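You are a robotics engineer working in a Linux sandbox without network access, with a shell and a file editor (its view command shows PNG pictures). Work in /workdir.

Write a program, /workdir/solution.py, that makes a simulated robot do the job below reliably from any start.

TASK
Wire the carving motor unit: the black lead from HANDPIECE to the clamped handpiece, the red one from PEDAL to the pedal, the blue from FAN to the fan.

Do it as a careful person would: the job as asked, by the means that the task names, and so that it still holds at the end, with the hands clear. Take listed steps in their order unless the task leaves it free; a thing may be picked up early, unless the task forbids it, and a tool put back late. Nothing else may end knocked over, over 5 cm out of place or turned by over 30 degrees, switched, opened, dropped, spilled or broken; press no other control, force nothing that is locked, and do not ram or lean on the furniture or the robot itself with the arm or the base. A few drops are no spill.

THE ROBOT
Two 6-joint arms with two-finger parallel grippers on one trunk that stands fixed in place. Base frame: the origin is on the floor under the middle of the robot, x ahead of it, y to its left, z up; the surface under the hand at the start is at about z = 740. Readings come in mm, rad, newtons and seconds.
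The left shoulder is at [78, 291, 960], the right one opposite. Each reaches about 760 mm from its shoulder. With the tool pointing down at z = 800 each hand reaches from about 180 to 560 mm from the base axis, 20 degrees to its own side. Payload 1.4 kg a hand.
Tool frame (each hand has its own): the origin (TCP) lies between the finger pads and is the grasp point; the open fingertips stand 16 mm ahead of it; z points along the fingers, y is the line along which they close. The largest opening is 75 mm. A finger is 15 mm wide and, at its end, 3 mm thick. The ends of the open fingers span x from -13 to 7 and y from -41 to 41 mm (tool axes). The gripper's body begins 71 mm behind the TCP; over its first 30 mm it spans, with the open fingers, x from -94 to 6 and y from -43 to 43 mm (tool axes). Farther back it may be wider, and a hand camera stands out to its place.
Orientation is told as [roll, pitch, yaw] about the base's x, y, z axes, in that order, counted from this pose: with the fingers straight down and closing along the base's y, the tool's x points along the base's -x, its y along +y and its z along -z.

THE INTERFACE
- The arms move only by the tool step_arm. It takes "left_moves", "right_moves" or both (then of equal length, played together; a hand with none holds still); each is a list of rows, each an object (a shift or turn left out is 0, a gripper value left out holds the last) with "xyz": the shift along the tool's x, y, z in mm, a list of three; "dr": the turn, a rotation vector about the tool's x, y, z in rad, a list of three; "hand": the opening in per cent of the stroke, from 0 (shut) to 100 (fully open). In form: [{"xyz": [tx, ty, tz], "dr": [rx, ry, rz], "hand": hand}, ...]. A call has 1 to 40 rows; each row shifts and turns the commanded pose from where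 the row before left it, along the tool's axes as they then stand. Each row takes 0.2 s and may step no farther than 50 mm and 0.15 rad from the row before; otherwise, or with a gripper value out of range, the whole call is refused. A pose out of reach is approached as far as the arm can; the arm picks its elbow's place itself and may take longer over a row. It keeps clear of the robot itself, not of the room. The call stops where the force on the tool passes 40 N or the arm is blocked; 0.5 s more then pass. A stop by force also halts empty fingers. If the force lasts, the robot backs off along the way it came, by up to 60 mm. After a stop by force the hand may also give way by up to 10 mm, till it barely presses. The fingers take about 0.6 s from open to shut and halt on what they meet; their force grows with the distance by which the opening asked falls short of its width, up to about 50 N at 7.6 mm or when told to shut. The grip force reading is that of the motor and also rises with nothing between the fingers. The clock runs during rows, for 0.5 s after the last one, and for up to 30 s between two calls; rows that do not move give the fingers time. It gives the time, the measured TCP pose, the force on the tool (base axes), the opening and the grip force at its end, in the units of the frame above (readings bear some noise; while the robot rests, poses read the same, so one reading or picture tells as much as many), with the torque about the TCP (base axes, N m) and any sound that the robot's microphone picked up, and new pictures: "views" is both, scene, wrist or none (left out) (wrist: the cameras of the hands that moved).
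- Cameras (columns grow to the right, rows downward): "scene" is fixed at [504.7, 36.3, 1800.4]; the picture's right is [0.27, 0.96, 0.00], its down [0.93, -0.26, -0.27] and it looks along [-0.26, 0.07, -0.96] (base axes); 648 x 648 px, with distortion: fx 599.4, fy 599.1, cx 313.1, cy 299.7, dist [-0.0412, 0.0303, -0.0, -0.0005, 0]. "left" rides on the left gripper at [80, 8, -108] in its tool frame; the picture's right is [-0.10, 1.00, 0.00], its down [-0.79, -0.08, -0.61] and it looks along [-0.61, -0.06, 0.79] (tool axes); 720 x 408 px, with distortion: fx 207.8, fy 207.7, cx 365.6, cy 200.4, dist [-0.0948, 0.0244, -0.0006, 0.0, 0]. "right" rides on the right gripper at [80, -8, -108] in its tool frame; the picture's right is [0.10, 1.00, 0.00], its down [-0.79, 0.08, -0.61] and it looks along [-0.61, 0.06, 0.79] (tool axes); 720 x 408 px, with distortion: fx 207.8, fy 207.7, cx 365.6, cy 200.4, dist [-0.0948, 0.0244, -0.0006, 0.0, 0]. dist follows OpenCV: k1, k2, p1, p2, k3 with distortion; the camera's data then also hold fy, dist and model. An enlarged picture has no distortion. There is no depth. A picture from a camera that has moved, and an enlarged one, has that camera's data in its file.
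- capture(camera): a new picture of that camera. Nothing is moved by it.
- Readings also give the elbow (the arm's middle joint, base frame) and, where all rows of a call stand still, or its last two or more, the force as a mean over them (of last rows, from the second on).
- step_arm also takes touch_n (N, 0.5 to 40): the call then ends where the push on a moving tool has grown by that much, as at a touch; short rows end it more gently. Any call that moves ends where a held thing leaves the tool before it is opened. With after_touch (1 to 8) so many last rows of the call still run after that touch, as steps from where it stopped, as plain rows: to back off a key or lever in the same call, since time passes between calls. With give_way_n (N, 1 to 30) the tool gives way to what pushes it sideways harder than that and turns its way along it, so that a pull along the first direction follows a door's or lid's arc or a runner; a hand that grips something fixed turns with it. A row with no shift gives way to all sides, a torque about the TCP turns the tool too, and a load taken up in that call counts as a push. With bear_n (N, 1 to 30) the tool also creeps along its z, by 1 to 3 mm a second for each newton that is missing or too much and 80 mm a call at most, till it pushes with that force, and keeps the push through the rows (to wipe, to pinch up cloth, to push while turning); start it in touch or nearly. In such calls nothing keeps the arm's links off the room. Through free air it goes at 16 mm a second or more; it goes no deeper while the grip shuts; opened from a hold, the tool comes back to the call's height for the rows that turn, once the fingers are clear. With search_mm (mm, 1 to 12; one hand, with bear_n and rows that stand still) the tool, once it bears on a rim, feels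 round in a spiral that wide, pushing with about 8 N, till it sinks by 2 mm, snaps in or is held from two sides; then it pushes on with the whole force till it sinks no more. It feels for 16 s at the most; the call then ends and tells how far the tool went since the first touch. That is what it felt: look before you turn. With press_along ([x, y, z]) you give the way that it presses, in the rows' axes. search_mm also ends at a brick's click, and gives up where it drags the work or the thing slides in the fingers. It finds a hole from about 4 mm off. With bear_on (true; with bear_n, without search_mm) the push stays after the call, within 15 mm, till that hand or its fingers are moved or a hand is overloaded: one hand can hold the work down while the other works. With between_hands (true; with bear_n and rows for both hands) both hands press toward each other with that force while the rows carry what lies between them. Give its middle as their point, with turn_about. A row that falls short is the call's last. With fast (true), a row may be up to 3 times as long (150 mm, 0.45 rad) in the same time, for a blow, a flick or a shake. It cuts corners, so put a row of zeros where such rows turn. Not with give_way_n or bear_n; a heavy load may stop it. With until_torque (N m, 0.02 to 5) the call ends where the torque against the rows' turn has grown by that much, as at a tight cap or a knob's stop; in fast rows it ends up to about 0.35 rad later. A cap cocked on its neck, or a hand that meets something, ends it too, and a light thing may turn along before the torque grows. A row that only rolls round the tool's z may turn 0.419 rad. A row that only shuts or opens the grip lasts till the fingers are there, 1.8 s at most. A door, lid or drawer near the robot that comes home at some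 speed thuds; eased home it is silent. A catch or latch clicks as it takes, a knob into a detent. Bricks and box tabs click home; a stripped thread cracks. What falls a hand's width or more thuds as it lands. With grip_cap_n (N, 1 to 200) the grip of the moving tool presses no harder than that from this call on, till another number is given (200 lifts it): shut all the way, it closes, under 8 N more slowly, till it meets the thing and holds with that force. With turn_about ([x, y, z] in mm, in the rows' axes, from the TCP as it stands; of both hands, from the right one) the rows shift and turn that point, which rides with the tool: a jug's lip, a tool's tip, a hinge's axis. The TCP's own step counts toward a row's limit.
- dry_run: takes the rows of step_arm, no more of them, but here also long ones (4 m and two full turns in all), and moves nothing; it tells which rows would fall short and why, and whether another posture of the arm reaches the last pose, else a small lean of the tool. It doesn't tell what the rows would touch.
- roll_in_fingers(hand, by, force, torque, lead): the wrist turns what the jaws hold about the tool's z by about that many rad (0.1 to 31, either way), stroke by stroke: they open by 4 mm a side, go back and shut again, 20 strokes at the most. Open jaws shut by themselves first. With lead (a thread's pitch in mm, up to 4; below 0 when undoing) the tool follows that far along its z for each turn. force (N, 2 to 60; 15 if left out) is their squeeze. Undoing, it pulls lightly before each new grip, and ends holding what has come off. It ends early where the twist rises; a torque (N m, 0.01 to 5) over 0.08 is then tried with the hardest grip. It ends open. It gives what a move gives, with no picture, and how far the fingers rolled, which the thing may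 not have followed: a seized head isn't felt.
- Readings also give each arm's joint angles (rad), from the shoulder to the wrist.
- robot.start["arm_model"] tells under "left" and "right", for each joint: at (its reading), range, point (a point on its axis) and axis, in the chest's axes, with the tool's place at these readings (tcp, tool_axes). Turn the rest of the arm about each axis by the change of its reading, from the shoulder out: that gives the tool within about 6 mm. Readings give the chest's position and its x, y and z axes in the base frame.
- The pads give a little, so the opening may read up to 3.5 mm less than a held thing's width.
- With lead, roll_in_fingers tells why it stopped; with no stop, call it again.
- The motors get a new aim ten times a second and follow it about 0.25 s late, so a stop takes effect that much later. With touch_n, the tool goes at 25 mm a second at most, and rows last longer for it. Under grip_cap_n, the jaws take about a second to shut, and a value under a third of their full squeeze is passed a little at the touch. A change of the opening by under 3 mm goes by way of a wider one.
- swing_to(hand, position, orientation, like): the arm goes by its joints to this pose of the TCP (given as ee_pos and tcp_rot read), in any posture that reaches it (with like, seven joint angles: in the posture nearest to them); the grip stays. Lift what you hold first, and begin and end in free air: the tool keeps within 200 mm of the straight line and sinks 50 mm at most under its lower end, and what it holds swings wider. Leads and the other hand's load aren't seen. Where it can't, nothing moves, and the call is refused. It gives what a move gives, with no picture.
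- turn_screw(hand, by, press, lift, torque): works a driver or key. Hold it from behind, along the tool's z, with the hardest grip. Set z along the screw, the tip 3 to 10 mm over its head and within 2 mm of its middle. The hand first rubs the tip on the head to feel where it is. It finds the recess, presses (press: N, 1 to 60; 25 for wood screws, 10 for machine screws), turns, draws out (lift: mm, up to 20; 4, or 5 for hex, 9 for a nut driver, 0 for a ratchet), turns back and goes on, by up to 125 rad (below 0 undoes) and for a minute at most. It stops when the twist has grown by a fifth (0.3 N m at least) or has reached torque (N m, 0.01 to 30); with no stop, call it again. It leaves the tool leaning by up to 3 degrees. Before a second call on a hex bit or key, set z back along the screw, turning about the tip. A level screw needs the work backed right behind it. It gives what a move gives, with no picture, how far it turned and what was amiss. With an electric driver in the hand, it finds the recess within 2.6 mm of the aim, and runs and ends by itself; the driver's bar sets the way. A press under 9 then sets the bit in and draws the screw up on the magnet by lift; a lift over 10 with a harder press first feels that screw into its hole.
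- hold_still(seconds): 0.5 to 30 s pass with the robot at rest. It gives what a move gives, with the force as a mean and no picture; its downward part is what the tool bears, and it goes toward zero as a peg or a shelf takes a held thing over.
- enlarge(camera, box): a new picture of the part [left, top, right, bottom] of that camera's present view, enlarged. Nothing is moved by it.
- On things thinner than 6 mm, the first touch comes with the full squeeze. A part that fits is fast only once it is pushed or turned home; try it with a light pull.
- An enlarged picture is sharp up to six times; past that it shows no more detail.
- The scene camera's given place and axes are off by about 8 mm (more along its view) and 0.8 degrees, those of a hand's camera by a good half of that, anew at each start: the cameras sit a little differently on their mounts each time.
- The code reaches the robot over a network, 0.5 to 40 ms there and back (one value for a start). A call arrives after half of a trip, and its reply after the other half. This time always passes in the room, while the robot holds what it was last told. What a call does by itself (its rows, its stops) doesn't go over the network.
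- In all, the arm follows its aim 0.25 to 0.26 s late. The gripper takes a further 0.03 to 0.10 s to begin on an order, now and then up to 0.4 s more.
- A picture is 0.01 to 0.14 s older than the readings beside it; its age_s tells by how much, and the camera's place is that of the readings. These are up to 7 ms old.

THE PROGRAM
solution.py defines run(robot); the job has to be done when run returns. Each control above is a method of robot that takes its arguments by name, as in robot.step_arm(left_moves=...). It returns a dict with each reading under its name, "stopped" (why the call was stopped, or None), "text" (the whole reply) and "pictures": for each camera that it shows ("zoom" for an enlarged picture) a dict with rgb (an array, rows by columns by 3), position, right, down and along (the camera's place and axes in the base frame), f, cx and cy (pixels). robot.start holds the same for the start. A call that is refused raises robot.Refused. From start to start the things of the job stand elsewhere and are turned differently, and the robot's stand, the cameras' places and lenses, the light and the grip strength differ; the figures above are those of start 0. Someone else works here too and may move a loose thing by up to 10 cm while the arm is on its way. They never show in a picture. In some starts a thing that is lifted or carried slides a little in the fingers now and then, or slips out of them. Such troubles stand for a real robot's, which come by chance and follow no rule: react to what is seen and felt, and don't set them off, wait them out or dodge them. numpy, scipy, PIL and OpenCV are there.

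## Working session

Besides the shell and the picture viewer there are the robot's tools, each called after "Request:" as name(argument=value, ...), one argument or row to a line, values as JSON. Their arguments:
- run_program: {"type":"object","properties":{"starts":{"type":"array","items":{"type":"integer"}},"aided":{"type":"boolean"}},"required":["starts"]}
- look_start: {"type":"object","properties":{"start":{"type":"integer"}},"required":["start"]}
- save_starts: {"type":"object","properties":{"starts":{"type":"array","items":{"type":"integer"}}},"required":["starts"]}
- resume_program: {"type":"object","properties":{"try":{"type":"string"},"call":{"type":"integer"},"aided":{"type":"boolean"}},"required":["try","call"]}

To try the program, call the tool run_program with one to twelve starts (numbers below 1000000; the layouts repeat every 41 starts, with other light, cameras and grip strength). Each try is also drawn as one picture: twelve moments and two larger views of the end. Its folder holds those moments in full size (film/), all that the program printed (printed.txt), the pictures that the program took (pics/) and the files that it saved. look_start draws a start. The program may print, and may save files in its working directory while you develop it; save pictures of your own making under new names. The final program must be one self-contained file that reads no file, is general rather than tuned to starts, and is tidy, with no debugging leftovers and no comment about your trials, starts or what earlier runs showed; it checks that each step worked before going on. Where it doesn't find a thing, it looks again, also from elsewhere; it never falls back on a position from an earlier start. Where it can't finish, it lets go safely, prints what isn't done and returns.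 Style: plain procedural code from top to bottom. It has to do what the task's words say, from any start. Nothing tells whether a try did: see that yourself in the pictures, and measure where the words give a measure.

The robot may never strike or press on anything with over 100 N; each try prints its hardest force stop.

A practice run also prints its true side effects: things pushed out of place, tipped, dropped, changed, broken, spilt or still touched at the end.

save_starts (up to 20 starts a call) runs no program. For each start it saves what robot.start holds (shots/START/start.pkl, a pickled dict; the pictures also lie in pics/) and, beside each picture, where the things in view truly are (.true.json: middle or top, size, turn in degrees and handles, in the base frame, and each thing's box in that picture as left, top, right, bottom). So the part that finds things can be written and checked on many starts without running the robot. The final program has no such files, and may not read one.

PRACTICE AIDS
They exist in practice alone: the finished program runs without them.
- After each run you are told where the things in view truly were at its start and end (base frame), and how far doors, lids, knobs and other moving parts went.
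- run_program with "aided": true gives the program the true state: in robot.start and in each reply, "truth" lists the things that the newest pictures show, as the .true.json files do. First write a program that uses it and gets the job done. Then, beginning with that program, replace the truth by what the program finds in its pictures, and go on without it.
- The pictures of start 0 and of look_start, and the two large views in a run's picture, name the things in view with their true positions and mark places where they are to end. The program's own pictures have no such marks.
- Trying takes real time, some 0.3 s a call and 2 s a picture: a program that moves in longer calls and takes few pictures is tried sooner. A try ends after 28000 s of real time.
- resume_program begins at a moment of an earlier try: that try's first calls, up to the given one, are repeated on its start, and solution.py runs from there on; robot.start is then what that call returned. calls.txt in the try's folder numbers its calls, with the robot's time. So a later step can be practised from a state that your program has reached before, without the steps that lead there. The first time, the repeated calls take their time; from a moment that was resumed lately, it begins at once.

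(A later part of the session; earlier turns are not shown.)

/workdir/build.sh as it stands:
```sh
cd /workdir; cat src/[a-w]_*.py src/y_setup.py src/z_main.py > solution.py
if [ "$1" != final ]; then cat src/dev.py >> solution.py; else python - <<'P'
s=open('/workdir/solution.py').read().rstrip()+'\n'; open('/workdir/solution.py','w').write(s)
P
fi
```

Request:
run_program(
  starts=[168,248,213,220,234,214,232,215,223,252,225,227],
  aided=true,
)

```text
start 168: the program ran to its end; ended at 622 s after 330 calls; force stops 0; side effects: none; picture: runs/040_start168/film.png
truly, at the start (base frame, mm): red lead middle [384.0, -159.0, 743.0]; red plug middle [386.0, 71.0, 747.0], turned 4.0 degrees; red plug middle [382.0, -388.0, 747.0], turned 21.0 degrees; blue lead middle [463.0, 63.0, 743.0]; blue plug middle [455.0, 292.0, 747.0], turned 105.0 degrees; blue plug middle [471.0, -167.0, 747.0], turned 120.0 degrees; black lead middle [343.0, 42.0, 743.0]; black plug middle [334.0, 272.0, 747.0], turned 95.0 degrees; black plug middle [351.0, -188.0, 747.0], turned 39.0 degrees; clamped handpiece middle [554.0, -250.0, 772.0], turned -90.0 degrees; speed pedal middle [566.0, -390.0, 765.0], turned -90.0 degrees; carving motor unit middle [571.0, -40.0, 800.0], turned -90.0 degrees; dust fan middle [579.0, 220.0, 837.0], turned -90.0 degrees
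truly, at the end (base frame, mm): red lead middle [386.0, -256.0, 759.0]; red plug middle [493.0, -117.0, 780.0], turned -92.0 degrees; red plug middle [485.0, -390.0, 763.0], turned -159.0 degrees; blue lead middle [383.0, 120.0, 763.0]; blue plug middle [509.0, 185.0, 771.0], turned 0.0 degrees; blue plug middle [494.0, 38.0, 780.0], turned 48.0 degrees; black lead middle [365.0, -135.0, 763.0]; black plug middle [493.0, -40.0, 780.0], turned -128.0 degrees; black plug middle [461.0, -250.0, 785.0], turned -90.0 degrees; gold ball burr middle [375.0, 445.0, 770.0], turned -90.0 degrees; ribbed lock ring middle [220.0, 450.0, 755.0], turned -90.0 degrees; blue taper burr middle [375.0, 485.0, 771.0], turned -90.0 degrees; collet spindle middle [375.0, 525.0, 789.0], turned -90.0 degrees; burr block middle [375.0, 485.0, 750.0], turned -90.0 degrees; drive coupling middle [150.0, 530.0, 750.0], turned -90.0 degrees; speed pedal middle [567.0, -390.0, 765.0], turned -90.0 degrees
t=622 maps 8 presses [1, 1, 1, 1, 1, 1]
real 943 s, cpu 33 s, pics 66

start 248: the program ran to its end; ended at 590 s after 313 calls; force stops 0; side effects: none; picture: runs/040_start248/film.png
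truly, at the start (base frame, mm): red lead middle [356.0, 53.0, 743.0]; red plug middle [392.0, 277.0, 747.0], turned -79.0 degrees; red plug middle [332.0, -170.0, 747.0], turned -110.0 degrees; blue lead middle [429.0, 185.0, 743.0]; blue plug middle [437.0, 415.0, 747.0], turned 101.0 degrees; blue plug middle [422.0, -45.0, 747.0], turned 116.0 degrees; black lead middle [350.0, 136.0, 744.0]; black plug middle [381.0, 359.0, 747.0], turned -100.0 degrees; black plug middle [377.0, -81.0, 747.0], turned -62.0 degrees; lantern post middle [293.0, -650.0, 810.0], turned 0.0 degrees; pierced panel middle [410.0, -600.0, 794.0], turned 0.0 degrees; lantern post middle [247.0, -650.0, 810.0], turned 0.0 degrees; pierced panel middle [410.0, -630.0, 794.0], turned 0.0 degrees; pierced panel middle [410.0, -660.0, 794.0], turned 0.0 degrees; carving motor unit middle [571.0, 160.0, 800.0], turned -90.0 degrees; pierced panel middle [410.0, -690.0, 794.0], turned 0.0 degrees
truly, at the end (base frame, mm): red lead middle [386.0, -57.0, 758.0]; red plug middle [494.0, 83.0, 780.0], turned -90.0 degrees; red plug middle [484.0, -190.0, 762.0], turned -167.0 degrees; blue lead middle [383.0, 318.0, 761.0]; blue plug middle [509.0, 384.0, 771.0], turned -4.0 degrees; blue plug middle [494.0, 239.0, 778.0], turned -7.0 degrees; black lead middle [365.0, 58.0, 761.0]; black plug middle [494.0, 161.0, 780.0], turned -91.0 degrees; black plug middle [461.0, -50.0, 785.0], turned 114.0 degrees; lantern post middle [293.0, -650.0, 810.0], turned 0.0 degrees; lantern post middle [247.0, -650.0, 810.0], turned 0.0 degrees; pierced panel middle [410.0, -600.0, 794.0], turned 0.0 degrees; gold ball burr middle [375.0, 645.0, 770.0], turned -90.0 degrees; pierced panel middle [410.0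, -630.0, 794.0], turned 0.0 degrees; pierced panel middle [410.0, -660.0, 794.0], turned 0.0 degrees; dust fan middle [579.0, 420.0, 837.0], turned -90.0 degrees
t=590 maps 8 presses [1, 1, 1, 1, 1, 1]
real 870 s, cpu 32 s, pics 64

start 213: the program ran to its end; ended at 639 s after 348 calls; force stops 0; side effects: none; picture: runs/040_start213/film.png
truly, at the start (base frame, mm): red lead middle [387.0, -61.0, 745.0]; red plug middle [411.0, 158.0, 749.0], turned 2.0 degrees; red plug middle [356.0, -282.0, 747.0], turned -168.0 degrees; blue lead middle [393.0, 71.0, 743.0]; blue plug middle [428.0, 294.0, 747.0], turned -102.0 degrees; blue plug middle [384.0, -151.0, 747.0], turned 116.0 degrees; black lead middle [413.0, -43.0, 743.0]; black plug middle [378.0, 181.0, 748.0], turned -77.0 degrees; black plug middle [421.0, -272.0, 747.0], turned 58.0 degrees; carving motor unit middle [521.0, 10.0, 800.0], turned -90.0 degrees; clamped handpiece middle [505.0, -200.0, 772.0], turned -90.0 degrees; speed pedal middle [517.0, -340.0, 765.0], turned -90.0 degrees; dust fan middle [529.0, 270.0, 837.0], turned -90.0 degrees
truly, at the end (base frame, mm): red lead middle [336.0, -205.0, 756.0]; red plug middle [444.0, -68.0, 780.0], turned -21.0 degrees; red plug middle [434.0, -339.0, 762.0], turned -177.0 degrees; blue lead middle [332.0, 170.0, 763.0]; blue plug middle [458.0, 235.0, 771.0], turned -20.0 degrees; blue plug middle [444.0, 88.0, 780.0], turned 2.0 degrees; black lead middle [316.0, -92.0, 761.0]; black plug middle [444.0, 10.0, 780.0], turned -90.0 degrees; black plug middle [411.0, -200.0, 785.0], turned -174.0 degrees; gold ball burr middle [325.0, 495.0, 770.0], turned -90.0 degrees; blue taper burr middle [325.0, 535.0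, 771.0], turned -90.0 degrees; ribbed lock ring middle [170.0, 500.0, 755.0], turned -90.0 degrees; collet spindle middle [325.0, 575.0, 789.0], turned -90.0 degrees; burr block middle [325.0, 535.0, 750.0], turned -90.0 degrees; nose tip middle [200.0, 575.0, 745.0], turned -90.0 degrees; drive coupling middle [100.0, 580.0, 750.0], turned -90.0 degrees
t=639 maps 8 presses [1, 1, 1, 1, 1, 1]
real 999 s, cpu 35 s, pics 68

start 220: the program ran to its end; ended at 700 s after 373 calls; force stops 0; side effects: none; picture: runs/040_start220/film.png
truly, at the start (base frame, mm): red lead middle [380.0, -38.0, 743.0]; red plug middle [432.0, 186.0, 747.0], turned 20.0 degrees; red plug middle [348.0, -265.0, 747.0], turned -44.0 degrees; blue lead middle [376.0, 247.0, 744.0]; blue plug middle [348.0, 474.0, 747.0], turned -41.0 degrees; blue plug middle [411.0, 21.0, 748.0], turned -83.0 degrees; black lead middle [351.0, 46.0, 743.0]; black plug middle [422.0, 263.0, 747.0], turned -135.0 degrees; black plug middle [289.0, -173.0, 747.0], turned -86.0 degrees; gold ball burr middle [325.0, 595.0, 770.0], turned -90.0 degrees; blue taper burr middle [325.0, 635.0, 771.0], turned -90.0 degrees; ribbed lock ring middle [170.0, 600.0, 755.0], turned -90.0 degrees; burr block middle [325.0, 635.0, 750.0], turned -90.0 degrees; collet spindle middle [325.0, 675.0, 789.0], turned -90.0 degrees; nose tip middle [200.0, 675.0, 745.0], turned -90.0 degrees; dust fan middle [529.0, 370.0, 837.0], turned -90.0 degrees
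truly, at the end (base frame, mm): red lead middle [336.0, -107.0, 759.0]; red plug middle [444.0, 32.0, 780.0], turned -90.0 degrees; red plug middle [434.0, -241.0, 764.0], turned -19.0 degrees; blue lead middle [333.0, 270.0, 763.0]; blue plug middle [459.0, 335.0, 772.0], turned -37.0 degrees; blue plug middle [444.0, 188.0, 780.0], turned 5.0 degrees; black lead middle [314.0, 11.0, 761.0]; black plug middle [442.0, 110.0, 779.0], turned -90.0 degrees; black plug middle [410.0, -99.0, 785.0], turned -46.0 degrees; gold ball burr middle [325.0, 595.0, 770.0], turned -90.0 degrees; dust fan middle [529.0, 370.0, 837.0], turned -90.0 degrees; blue taper burr middle [325.0, 635.0, 771.0], turned -90.0 degrees; pierced panel middle [360.0, -650.0, 794.0], turned 0.0 degrees; burr block middle [325.0, 635.0, 750.0], turned -90.0 degrees; lantern post middle [243.0, -700.0, 810.0], turned 0.0 degrees; lantern post middle [197.0, -700.0, 810.0], turned 0.0 degrees
t=700 maps 9 presses [1, 1, 1, 1, 1, 1]
real 1069 s, cpu 38 s, pics 75

start 234: the program ran to its end; ended at 616 s after 327 calls; force stops 0; side effects: none; picture: runs/040_start234/film.png
truly, at the start (base frame, mm): red lead middle [376.0, -7.0, 743.0]; red plug middle [372.0, 221.0, 747.0], turned -48.0 degrees; red plug middle [385.0, -235.0, 747.0], turned -67.0 degrees; blue lead middle [382.0, 121.0, 745.0]; blue plug middle [404.0, 348.0, 747.0], turned -176.0 degrees; blue plug middle [382.0, -106.0, 749.0], turned 6.0 degrees; black lead middle [316.0, -43.0, 743.0]; black plug middle [320.0, 187.0, 747.0], turned 92.0 degrees; black plug middle [311.0, -272.0, 747.0], turned 36.0 degrees; clamped handpiece middle [505.0, -150.0, 772.0], turned -90.0 degrees; carving motor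 unit middle [521.0, 60.0, 800.0], turned -90.0 degrees; speed pedal middle [517.0, -290.0, 765.0], turned -90.0 degrees; dust fan middle [529.0, 320.0, 837.0], turned -90.0 degrees
truly, at the end (base frame, mm): red lead middle [336.0, -156.0, 758.0]; red plug middle [443.0, -18.0, 781.0], turned -170.0 degrees; red plug middle [434.0, -290.0, 762.0], turned -163.0 degrees; blue lead middle [332.0, 220.0, 763.0]; blue plug middle [459.0, 285.0, 772.0], turned -6.0 degrees; blue plug middle [443.0, 138.0, 780.0], turned 14.0 degrees; black lead middle [315.0, -46.0, 761.0]; black plug middle [443.0, 60.0, 780.0], turned -91.0 degrees; black plug middle [410.0, -151.0, 785.0], turned -13.0 degrees; gold ball burr middle [325.0, 545.0, 770.0], turned -90.0 degrees; blue taper burr middle [325.0, 585.0, 771.0], turned -90.0 degrees; burr block middle [325.0, 585.0, 750.0], turned -90.0 degrees; collet spindle middle [325.0, 625.0, 789.0], turned -90.0 degrees; dust fan middle [529.0, 320.0, 837.0], turned -90.0 degrees; nose tip middle [200.0, 625.0, 745.0], turned -90.0 degrees; speed pedal middle [518.0, -290.0, 765.0], turned -90.0 degrees
t=616 maps 8 presses [1, 1, 1, 1, 1, 1]
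real 919 s, cpu 33 s, pics 66

start 214: the program ran to its end; ended at 587 s after 309 calls; force stops 0; side effects: none; picture: runs/040_start214/film.png
truly, at the start (base frame, mm): red lead middle [428.0, -69.0, 743.0]; red plug middle [393.0, 158.0, 747.0], turned 13.0 degrees; red plug middle [463.0, -296.0, 747.0], turned 30.0 degrees; blue lead middle [467.0, 249.0, 743.0]; blue plug middle [481.0, 478.0, 747.0], turned 100.0 degrees; blue plug middle [454.0, 19.0, 747.0], turned 115.0 degrees; black lead middle [355.0, -19.0, 743.0]; black plug middle [344.0, 210.0, 747.0], turned 95.0 degrees; black plug middle [365.0, -249.0, 747.0], turned 39.0 degrees; clamped handpiece middle [554.0, -100.0, 772.0], turned -90.0 degrees; speed pedal middle [566.0, -240.0, 765.0], turned -90.0 degrees; carving motor unit middle [571.0, 110.0, 800.0], turned -90.0 degrees
truly, at the end (base frame, mm): red lead middle [386.0, -108.0, 758.0]; red plug middle [494.0, 32.0, 780.0], turned -90.0 degrees; red plug middle [484.0, -241.0, 762.0], turned 173.0 degrees; blue lead middle [382.0, 270.0, 762.0]; blue plug middle [508.0, 335.0, 771.0], turned -14.0 degrees; blue plug middle [493.0, 188.0, 778.0], turned -12.0 degrees; black lead middle [364.0, 9.0, 760.0]; black plug middle [493.0, 110.0, 779.0], turned -40.0 degrees; black plug middle [460.0, -101.0, 784.0], turned -90.0 degrees; gold ball burr middle [375.0, 595.0, 770.0], turned -90.0 degrees; blue taper burr middle [375.0, 635.0, 771.0], turned -90.0 degrees; lantern post middle [247.0, -700.0, 810.0], turned 0.0 degrees; lantern post middle [293.0, -700.0, 810.0], turned 0.0 degrees; pierced panel middle [410.0, -650.0, 794.0], turned 0.0 degrees; burr block middle [375.0, 635.0, 750.0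], turned -90.0 degrees; collet spindle middle [375.0, 675.0, 789.0], turned -90.0 degrees
t=587 maps 8 presses [1, 1, 1, 1, 1, 1]
real 884 s, cpu 29 s, pics 62

start 232: the program ran to its end; ended at 630 s after 331 calls; force stops 0; side effects: none; picture: runs/040_start232/film.png
truly, at the start (base frame, mm): red lead middle [520.0, -125.0, 743.0]; red plug middle [524.0, 105.0, 747.0], turned 3.0 degrees; red plug middle [516.0, -355.0, 747.0], turned 20.0 degrees; blue lead middle [482.0, 9.0, 743.0]; blue plug middle [469.0, 239.0, 747.0], turned 106.0 degrees; blue plug middle [495.0, -220.0, 747.0], turned 121.0 degrees; black lead middle [434.0, 12.0, 743.0]; black plug middle [414.0, 241.0, 747.0], turned 98.0 degrees; black plug middle [453.0, -217.0, 747.0], turned 42.0 degrees; clamped handpiece middle [604.0, -200.0, 772.0], turned -90.0 degrees; speed pedal middle [616.0, -340.0, 765.0], turned -90.0 degrees; carving motor unit middle [621.0, 10.0, 800.0], turned -90.0 degrees; dust fan middle [629.0, 270.0, 837.0], turned -90.0 degrees
truly, at the end (base frame, mm): red lead middle [436.0, -207.0, 759.0]; red plug middle [544.0, -68.0, 780.0], turned -90.0 degrees; red plug middle [535.0, -340.0, 763.0], turned -162.0 degrees; blue lead middle [432.0, 169.0, 762.0]; blue plug middle [558.0, 235.0, 771.0], turned -12.0 degrees; blue plug middle [544.0, 88.0, 780.0], turned 8.0 degrees; black lead middle [415.0, -91.0, 761.0]; black plug middle [543.0, 10.0, 780.0], turned -90.0 degrees; black plug middle [510.0, -200.0, 785.0], turned 19.0 degrees; ribbed lock ring middle [270.0, 500.0, 755.0], turned -90.0 degrees; gold ball burr middle [425.0, 495.0, 770.0], turned -90.0 degrees; blue taper burr middle [425.0, 535.0, 771.0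], turned -90.0 degrees; nose tip middle [300.0, 575.0, 745.0], turned -90.0 degrees; collet spindle middle [425.0, 575.0, 789.0], turned -90.0 degrees; burr block middle [425.0, 535.0, 750.0], turned -90.0 degrees; speed pedal middle [617.0, -340.0, 765.0], turned -90.0 degrees
t=630 maps 8 presses [1, 1, 1, 1, 1, 1]
real 945 s, cpu 37 s, pics 68

start 215: the program ran to its end; ended at 613 s after 323 calls; force stops 0; side effects: none; picture: runs/040_start215/film.png
truly, at the start (base frame, mm): red lead middle [459.0, -196.0, 743.0]; red plug middle [435.0, 31.0, 747.0], turned 45.0 degrees; red plug middle [477.0, -424.0, 747.0], turned -98.0 degrees; blue lead middle [495.0, 26.0, 743.0]; blue plug middle [493.0, 256.0, 747.0], turned 93.0 degrees; blue plug middle [497.0, -204.0, 747.0], turned -172.0 degrees; black lead middle [429.0, -48.0, 744.0]; black plug middle [391.0, 178.0, 747.0], turned -47.0 degrees; black plug middle [507.0, -262.0, 748.0], turned -62.0 degrees; ribbed lock ring middle [270.0, 450.0, 755.0], turned -90.0 degrees; gold ball burr middle [425.0, 445.0, 770.0], turned -90.0 degrees; blue taper burr middle [425.0, 485.0, 771.0], turned -90.0 degrees; collet spindle middle [425.0, 525.0, 789.0], turned -90.0 degrees; nose tip middle [300.0, 525.0, 745.0], turned -90.0 degrees; burr block middle [425.0, 485.0, 750.0], turned -90.0 degrees; drive coupling middle [200.0, 530.0, 750.0], turned -90.0 degrees
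truly, at the end (base frame, mm): red lead middle [436.0, -258.0, 758.0]; red plug middle [544.0, -118.0, 780.0], turned -90.0 degrees; red plug middle [535.0, -390.0, 763.0], turned -155.0 degrees; blue lead middle [432.0, 120.0, 763.0]; blue plug middle [558.0, 185.0, 771.0], turned -12.0 degrees; blue plug middle [544.0, 38.0, 779.0], turned 20.0 degrees; black lead middle [414.0, -141.0, 760.0]; black plug middle [543.0, -40.0, 779.0], turned -32.0 degrees; black plug middle [510.0, -250.0, 784.0], turned -91.0 degrees; ribbed lock ring middle [270.0, 450.0, 755.0], turned -90.0 degrees; gold ball burr middle [425.0, 445.0, 770.0], turned -90.0 degrees; nose tip middle [300.0, 525.0, 745.0], turned -90.0 degrees; blue taper burr middle [425.0, 485.0, 771.0], turned -90.0 degrees; drive coupling middle [200.0, 530.0, 750.0], turned -90.0 degrees; collet spindle middle [425.0, 525.0, 789.0], turned -90.0 degrees; burr block middle [425.0, 485.0, 750.0], turned -90.0 degrees
t=613 maps 8 presses [1, 1, 1, 1, 1, 1]
real 934 s, cpu 32 s, pics 64

start 223: the program ran to its end; ended at 596 s after 313 calls; force stops 0; side effects: none; picture: runs/040_start223/film.png
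truly, at the start (base frame, mm): red lead middle [388.0, -98.0, 743.0]; red plug middle [385.0, 132.0, 747.0], turned -56.0 degrees; red plug middle [393.0, -327.0, 747.0], turned -48.0 degrees; blue lead middle [410.0, 142.0, 743.0]; blue plug middle [393.0, 371.0, 748.0], turned 97.0 degrees; blue plug middle [403.0, -88.0, 747.0], turned 12.0 degrees; black lead middle [456.0, 99.0, 743.0]; black plug middle [403.0, 317.0, 753.0], turned 139.0 degrees; black plug middle [453.0, -130.0, 747.0], turned 28.0 degrees; carving motor unit middle [571.0, 110.0, 800.0], turned -90.0 degrees; clamped handpiece middle [554.0, -100.0, 772.0], turned -90.0 degrees; speed pedal middle [566.0, -240.0, 765.0], turned -90.0 degrees; dust fan middle [579.0, 370.0, 837.0], turned -90.0 degrees
truly, at the end (base frame, mm): red lead middle [386.0, -105.0, 760.0]; red plug middle [494.0, 32.0, 780.0], turned 128.0 degrees; red plug middle [485.0, -240.0, 763.0], turned 172.0 degrees; blue lead middle [382.0, 269.0, 761.0]; blue plug middle [508.0, 335.0, 771.0], turned -2.0 degrees; blue plug middle [493.0, 188.0, 778.0], turned -16.0 degrees; black lead middle [365.0, 7.0, 760.0]; black plug middle [494.0, 110.0, 780.0], turned -90.0 degrees; black plug middle [461.0, -100.0, 785.0], turned 164.0 degrees; gold ball burr middle [375.0, 595.0, 770.0], turned -90.0 degrees; ribbed lock ring middle [220.0, 600.0, 755.0], turned -90.0 degrees; blue taper burr middle [375.0, 635.0, 771.0], turned -90.0 degrees; pierced panel middle [410.0, -650.0, 794.0], turned 0.0 degrees; lantern post middle [247.0, -700.0, 810.0], turned 0.0 degrees; lantern post middle [293.0, -700.0, 810.0], turned 0.0 degrees; burr block middle [375.0, 635.0, 750.0], turned -90.0 degrees
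t=596 maps 8 presses [1, 1, 1, 1, 1, 1]
real 891 s, cpu 34 s, pics 64

start 252: the program ran to its end; ended at 607 s after 322 calls; force stops 0; side effects: none; picture: runs/040_start252/film.png
truly, at the start (base frame, mm): red lead middle [390.0, -148.0, 743.0]; red plug middle [363.0, 81.0, 747.0], turned 113.0 degrees; red plug middle [417.0, -376.0, 747.0], turned 129.0 degrees; blue lead middle [345.0, 69.0, 743.0]; blue plug middle [290.0, 292.0, 747.0], turned 70.0 degrees; blue plug middle [413.0, -150.0, 748.0], turned -69.0 degrees; black lead middle [291.0, -137.0, 743.0]; black plug middle [298.0, 92.0, 747.0], turned 91.0 degrees; black plug middle [283.0, -367.0, 747.0], turned 35.0 degrees; clamped handpiece middle [504.0, -250.0, 772.0], turned -90.0 degrees; speed pedal middle [516.0, -390.0, 765.0], turned -90.0 degrees; carving motor unit middle [521.0, -40.0, 800.0], turned -90.0 degrees; dust fan middle [529.0, 220.0, 837.0], turned -90.0 degrees
truly, at the end (base frame, mm): red lead middle [336.0, -257.0, 759.0]; red plug middle [444.0, -118.0, 780.0], turned -90.0 degrees; red plug middle [435.0, -390.0, 763.0], turned -167.0 degrees; blue lead middle [333.0, 120.0, 764.0]; blue plug middle [458.0, 185.0, 772.0], turned 9.0 degrees; blue plug middle [444.0, 38.0, 780.0], turned 60.0 degrees; black lead middle [315.0, -141.0, 762.0]; black plug middle [444.0, -40.0, 780.0], turned -90.0 degrees; black plug middle [410.0, -250.0, 785.0], turned -14.0 degrees; gold ball burr middle [325.0, 445.0, 770.0], turned -90.0 degrees; blue taper burr middle [325.0, 485.0, 771.0], turned -90.0 degrees; collet spindle middle [325.0, 525.0, 789.0], turned -90.0 degrees; burr block middle [325.0, 485.0, 750.0], turned -90.0 degrees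; ribbed lock ring middle [170.0, 450.0, 755.0], turned -90.0 degrees; speed pedal middle [517.0, -390.0, 765.0], turned -90.0 degrees; dust fan middle [529.0, 220.0, 837.0], turned -90.0 degrees
t=607 maps 8 presses [1, 1, 1, 1, 1, 1]
real 927 s, cpu 31 s, pics 64

start 225: the program ran to its end; ended at 637 s after 340 calls; force stops 0; side effects: none; picture: runs/040_start225/film.png
truly, at the start (base frame, mm): red lead middle [365.0, 8.0, 743.0]; red plug middle [365.0, 238.0, 747.0], turned 69.0 degrees; red plug middle [366.0, -222.0, 747.0], turned 66.0 degrees; blue lead middle [392.0, 116.0, 743.0]; blue plug middle [401.0, 346.0, 747.0], turned -142.0 degrees; blue plug middle [382.0, -114.0, 747.0], turned 98.0 degrees; black lead middle [284.0, 90.0, 743.0]; black plug middle [277.0, 320.0, 747.0], turned 95.0 degrees; black plug middle [292.0, -140.0, 747.0], turned 39.0 degrees; clamped handpiece middle [505.0, -150.0, 772.0], turned -90.0 degrees; carving motor unit middle [521.0, 60.0, 800.0], turned -90.0 degrees; speed pedal middle [517.0, -290.0, 765.0], turned -90.0 degrees; dust fan middle [529.0, 320.0, 837.0], turned -90.0 degrees
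truly, at the end (base frame, mm): red lead middle [335.0, -158.0, 758.0]; red plug middle [444.0, -18.0, 780.0], turned -90.0 degrees; red plug middle [434.0, -290.0, 762.0], turned -168.0 degrees; blue lead middle [332.0, 218.0, 763.0]; blue plug middle [459.0, 285.0, 772.0], turned -42.0 degrees; blue plug middle [443.0, 138.0, 780.0], turned 22.0 degrees; black lead middle [315.0, -44.0, 761.0]; black plug middle [443.0, 60.0, 780.0], turned -90.0 degrees; black plug middle [410.0, -149.0, 784.0], turned -148.0 degrees; gold ball burr middle [325.0, 545.0, 770.0], turned -90.0 degrees; blue taper burr middle [325.0, 585.0, 771.0], turned -90.0 degrees; ribbed lock ring middle [170.0, 550.0, 755.0], turned -90.0 degrees; burr block middle [325.0, 585.0, 750.0], turned -90.0 degrees; collet spindle middle [325.0, 625.0, 789.0], turned -90.0 degrees; dust fan middle [529.0, 320.0, 837.0], turned -90.0 degrees; nose tip middle [200.0, 625.0, 745.0], turned -90.0 degrees
t=637 maps 8 presses [1, 1, 1, 1, 1, 1]
real 961 s, cpu 34 s, pics 68

start 227: the program ran to its end; ended at 603 s after 318 calls; force stops 0; side effects: none; picture: runs/040_start227/film.png
truly, at the start (base frame, mm): red lead middle [312.0, 20.0, 743.0]; red plug middle [334.0, 248.0, 747.0], turned -1.0 degrees; red plug middle [290.0, -209.0, 747.0], turned 16.0 degrees; blue lead middle [371.0, 294.0, 743.0]; blue plug middle [343.0, 522.0, 747.0], turned 110.0 degrees; blue plug middle [400.0, 66.0, 747.0], turned 125.0 degrees; black lead middle [413.0, 20.0, 743.0]; black plug middle [411.0, 249.0, 747.0], turned 93.0 degrees; black plug middle [414.0, -210.0, 747.0], turned 37.0 degrees; carving motor unit middle [521.0, 160.0, 800.0], turned -90.0 degrees; clamped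 handpiece middle [505.0, -50.0, 772.0], turned -90.0 degrees; speed pedal middle [517.0, -190.0, 765.0], turned -90.0 degrees; dust fan middle [529.0, 420.0, 837.0], turned -90.0 degrees
truly, at the end (base frame, mm): red lead middle [336.0, -53.0, 757.0]; red plug middle [443.0, 82.0, 780.0], turned -14.0 degrees; red plug middle [435.0, -190.0, 763.0], turned 164.0 degrees; blue lead middle [331.0, 321.0, 762.0]; blue plug middle [458.0, 385.0, 771.0], turned -1.0 degrees; blue plug middle [443.0, 239.0, 779.0], turned -67.0 degrees; black lead middle [317.0, 69.0, 764.0]; black plug middle [443.0, 160.0, 779.0], turned -52.0 degrees; black plug middle [410.0, -51.0, 785.0], turned -42.0 degrees; pierced panel middle [360.0, -600.0, 794.0], turned 0.0 degrees; lantern post middle [243.0, -650.0, 810.0], turned 0.0 degrees; dust fan middle [529.0, 420.0, 837.0], turned -90.0 degrees; pierced panel middle [360.0, -630.0, 794.0], turned 0.0 degrees; lantern post middle [197.0, -650.0, 810.0], turned 0.0 degrees; gold ball burr middle [325.0, 645.0, 770.0], turned -90.0 degrees; pierced panel middle [360.0, -660.0, 794.0], turned 0.0 degrees
t=603 maps 8 presses [1, 1, 1, 1, 1, 1]
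real 889 s, cpu 32 s, pics 64
```

```bash
cd /workdir && sh build.sh final && python -c "import solution" && echo "long lines: $(awk 'length>120' solution.py | wc -l)"; wc -l solution.py; grep -nE "open\(|pickle|truth|exec\(|start [0-9]|trial" solution.py; python -m pyflakes solution.py 2>&1 | head -3; cp solution.py solution_041.py; rm -rf src_041; cp -r src src_041
```

```text
long lines: 0
1402 solution.py
python3.13: No module named pyflakes
```

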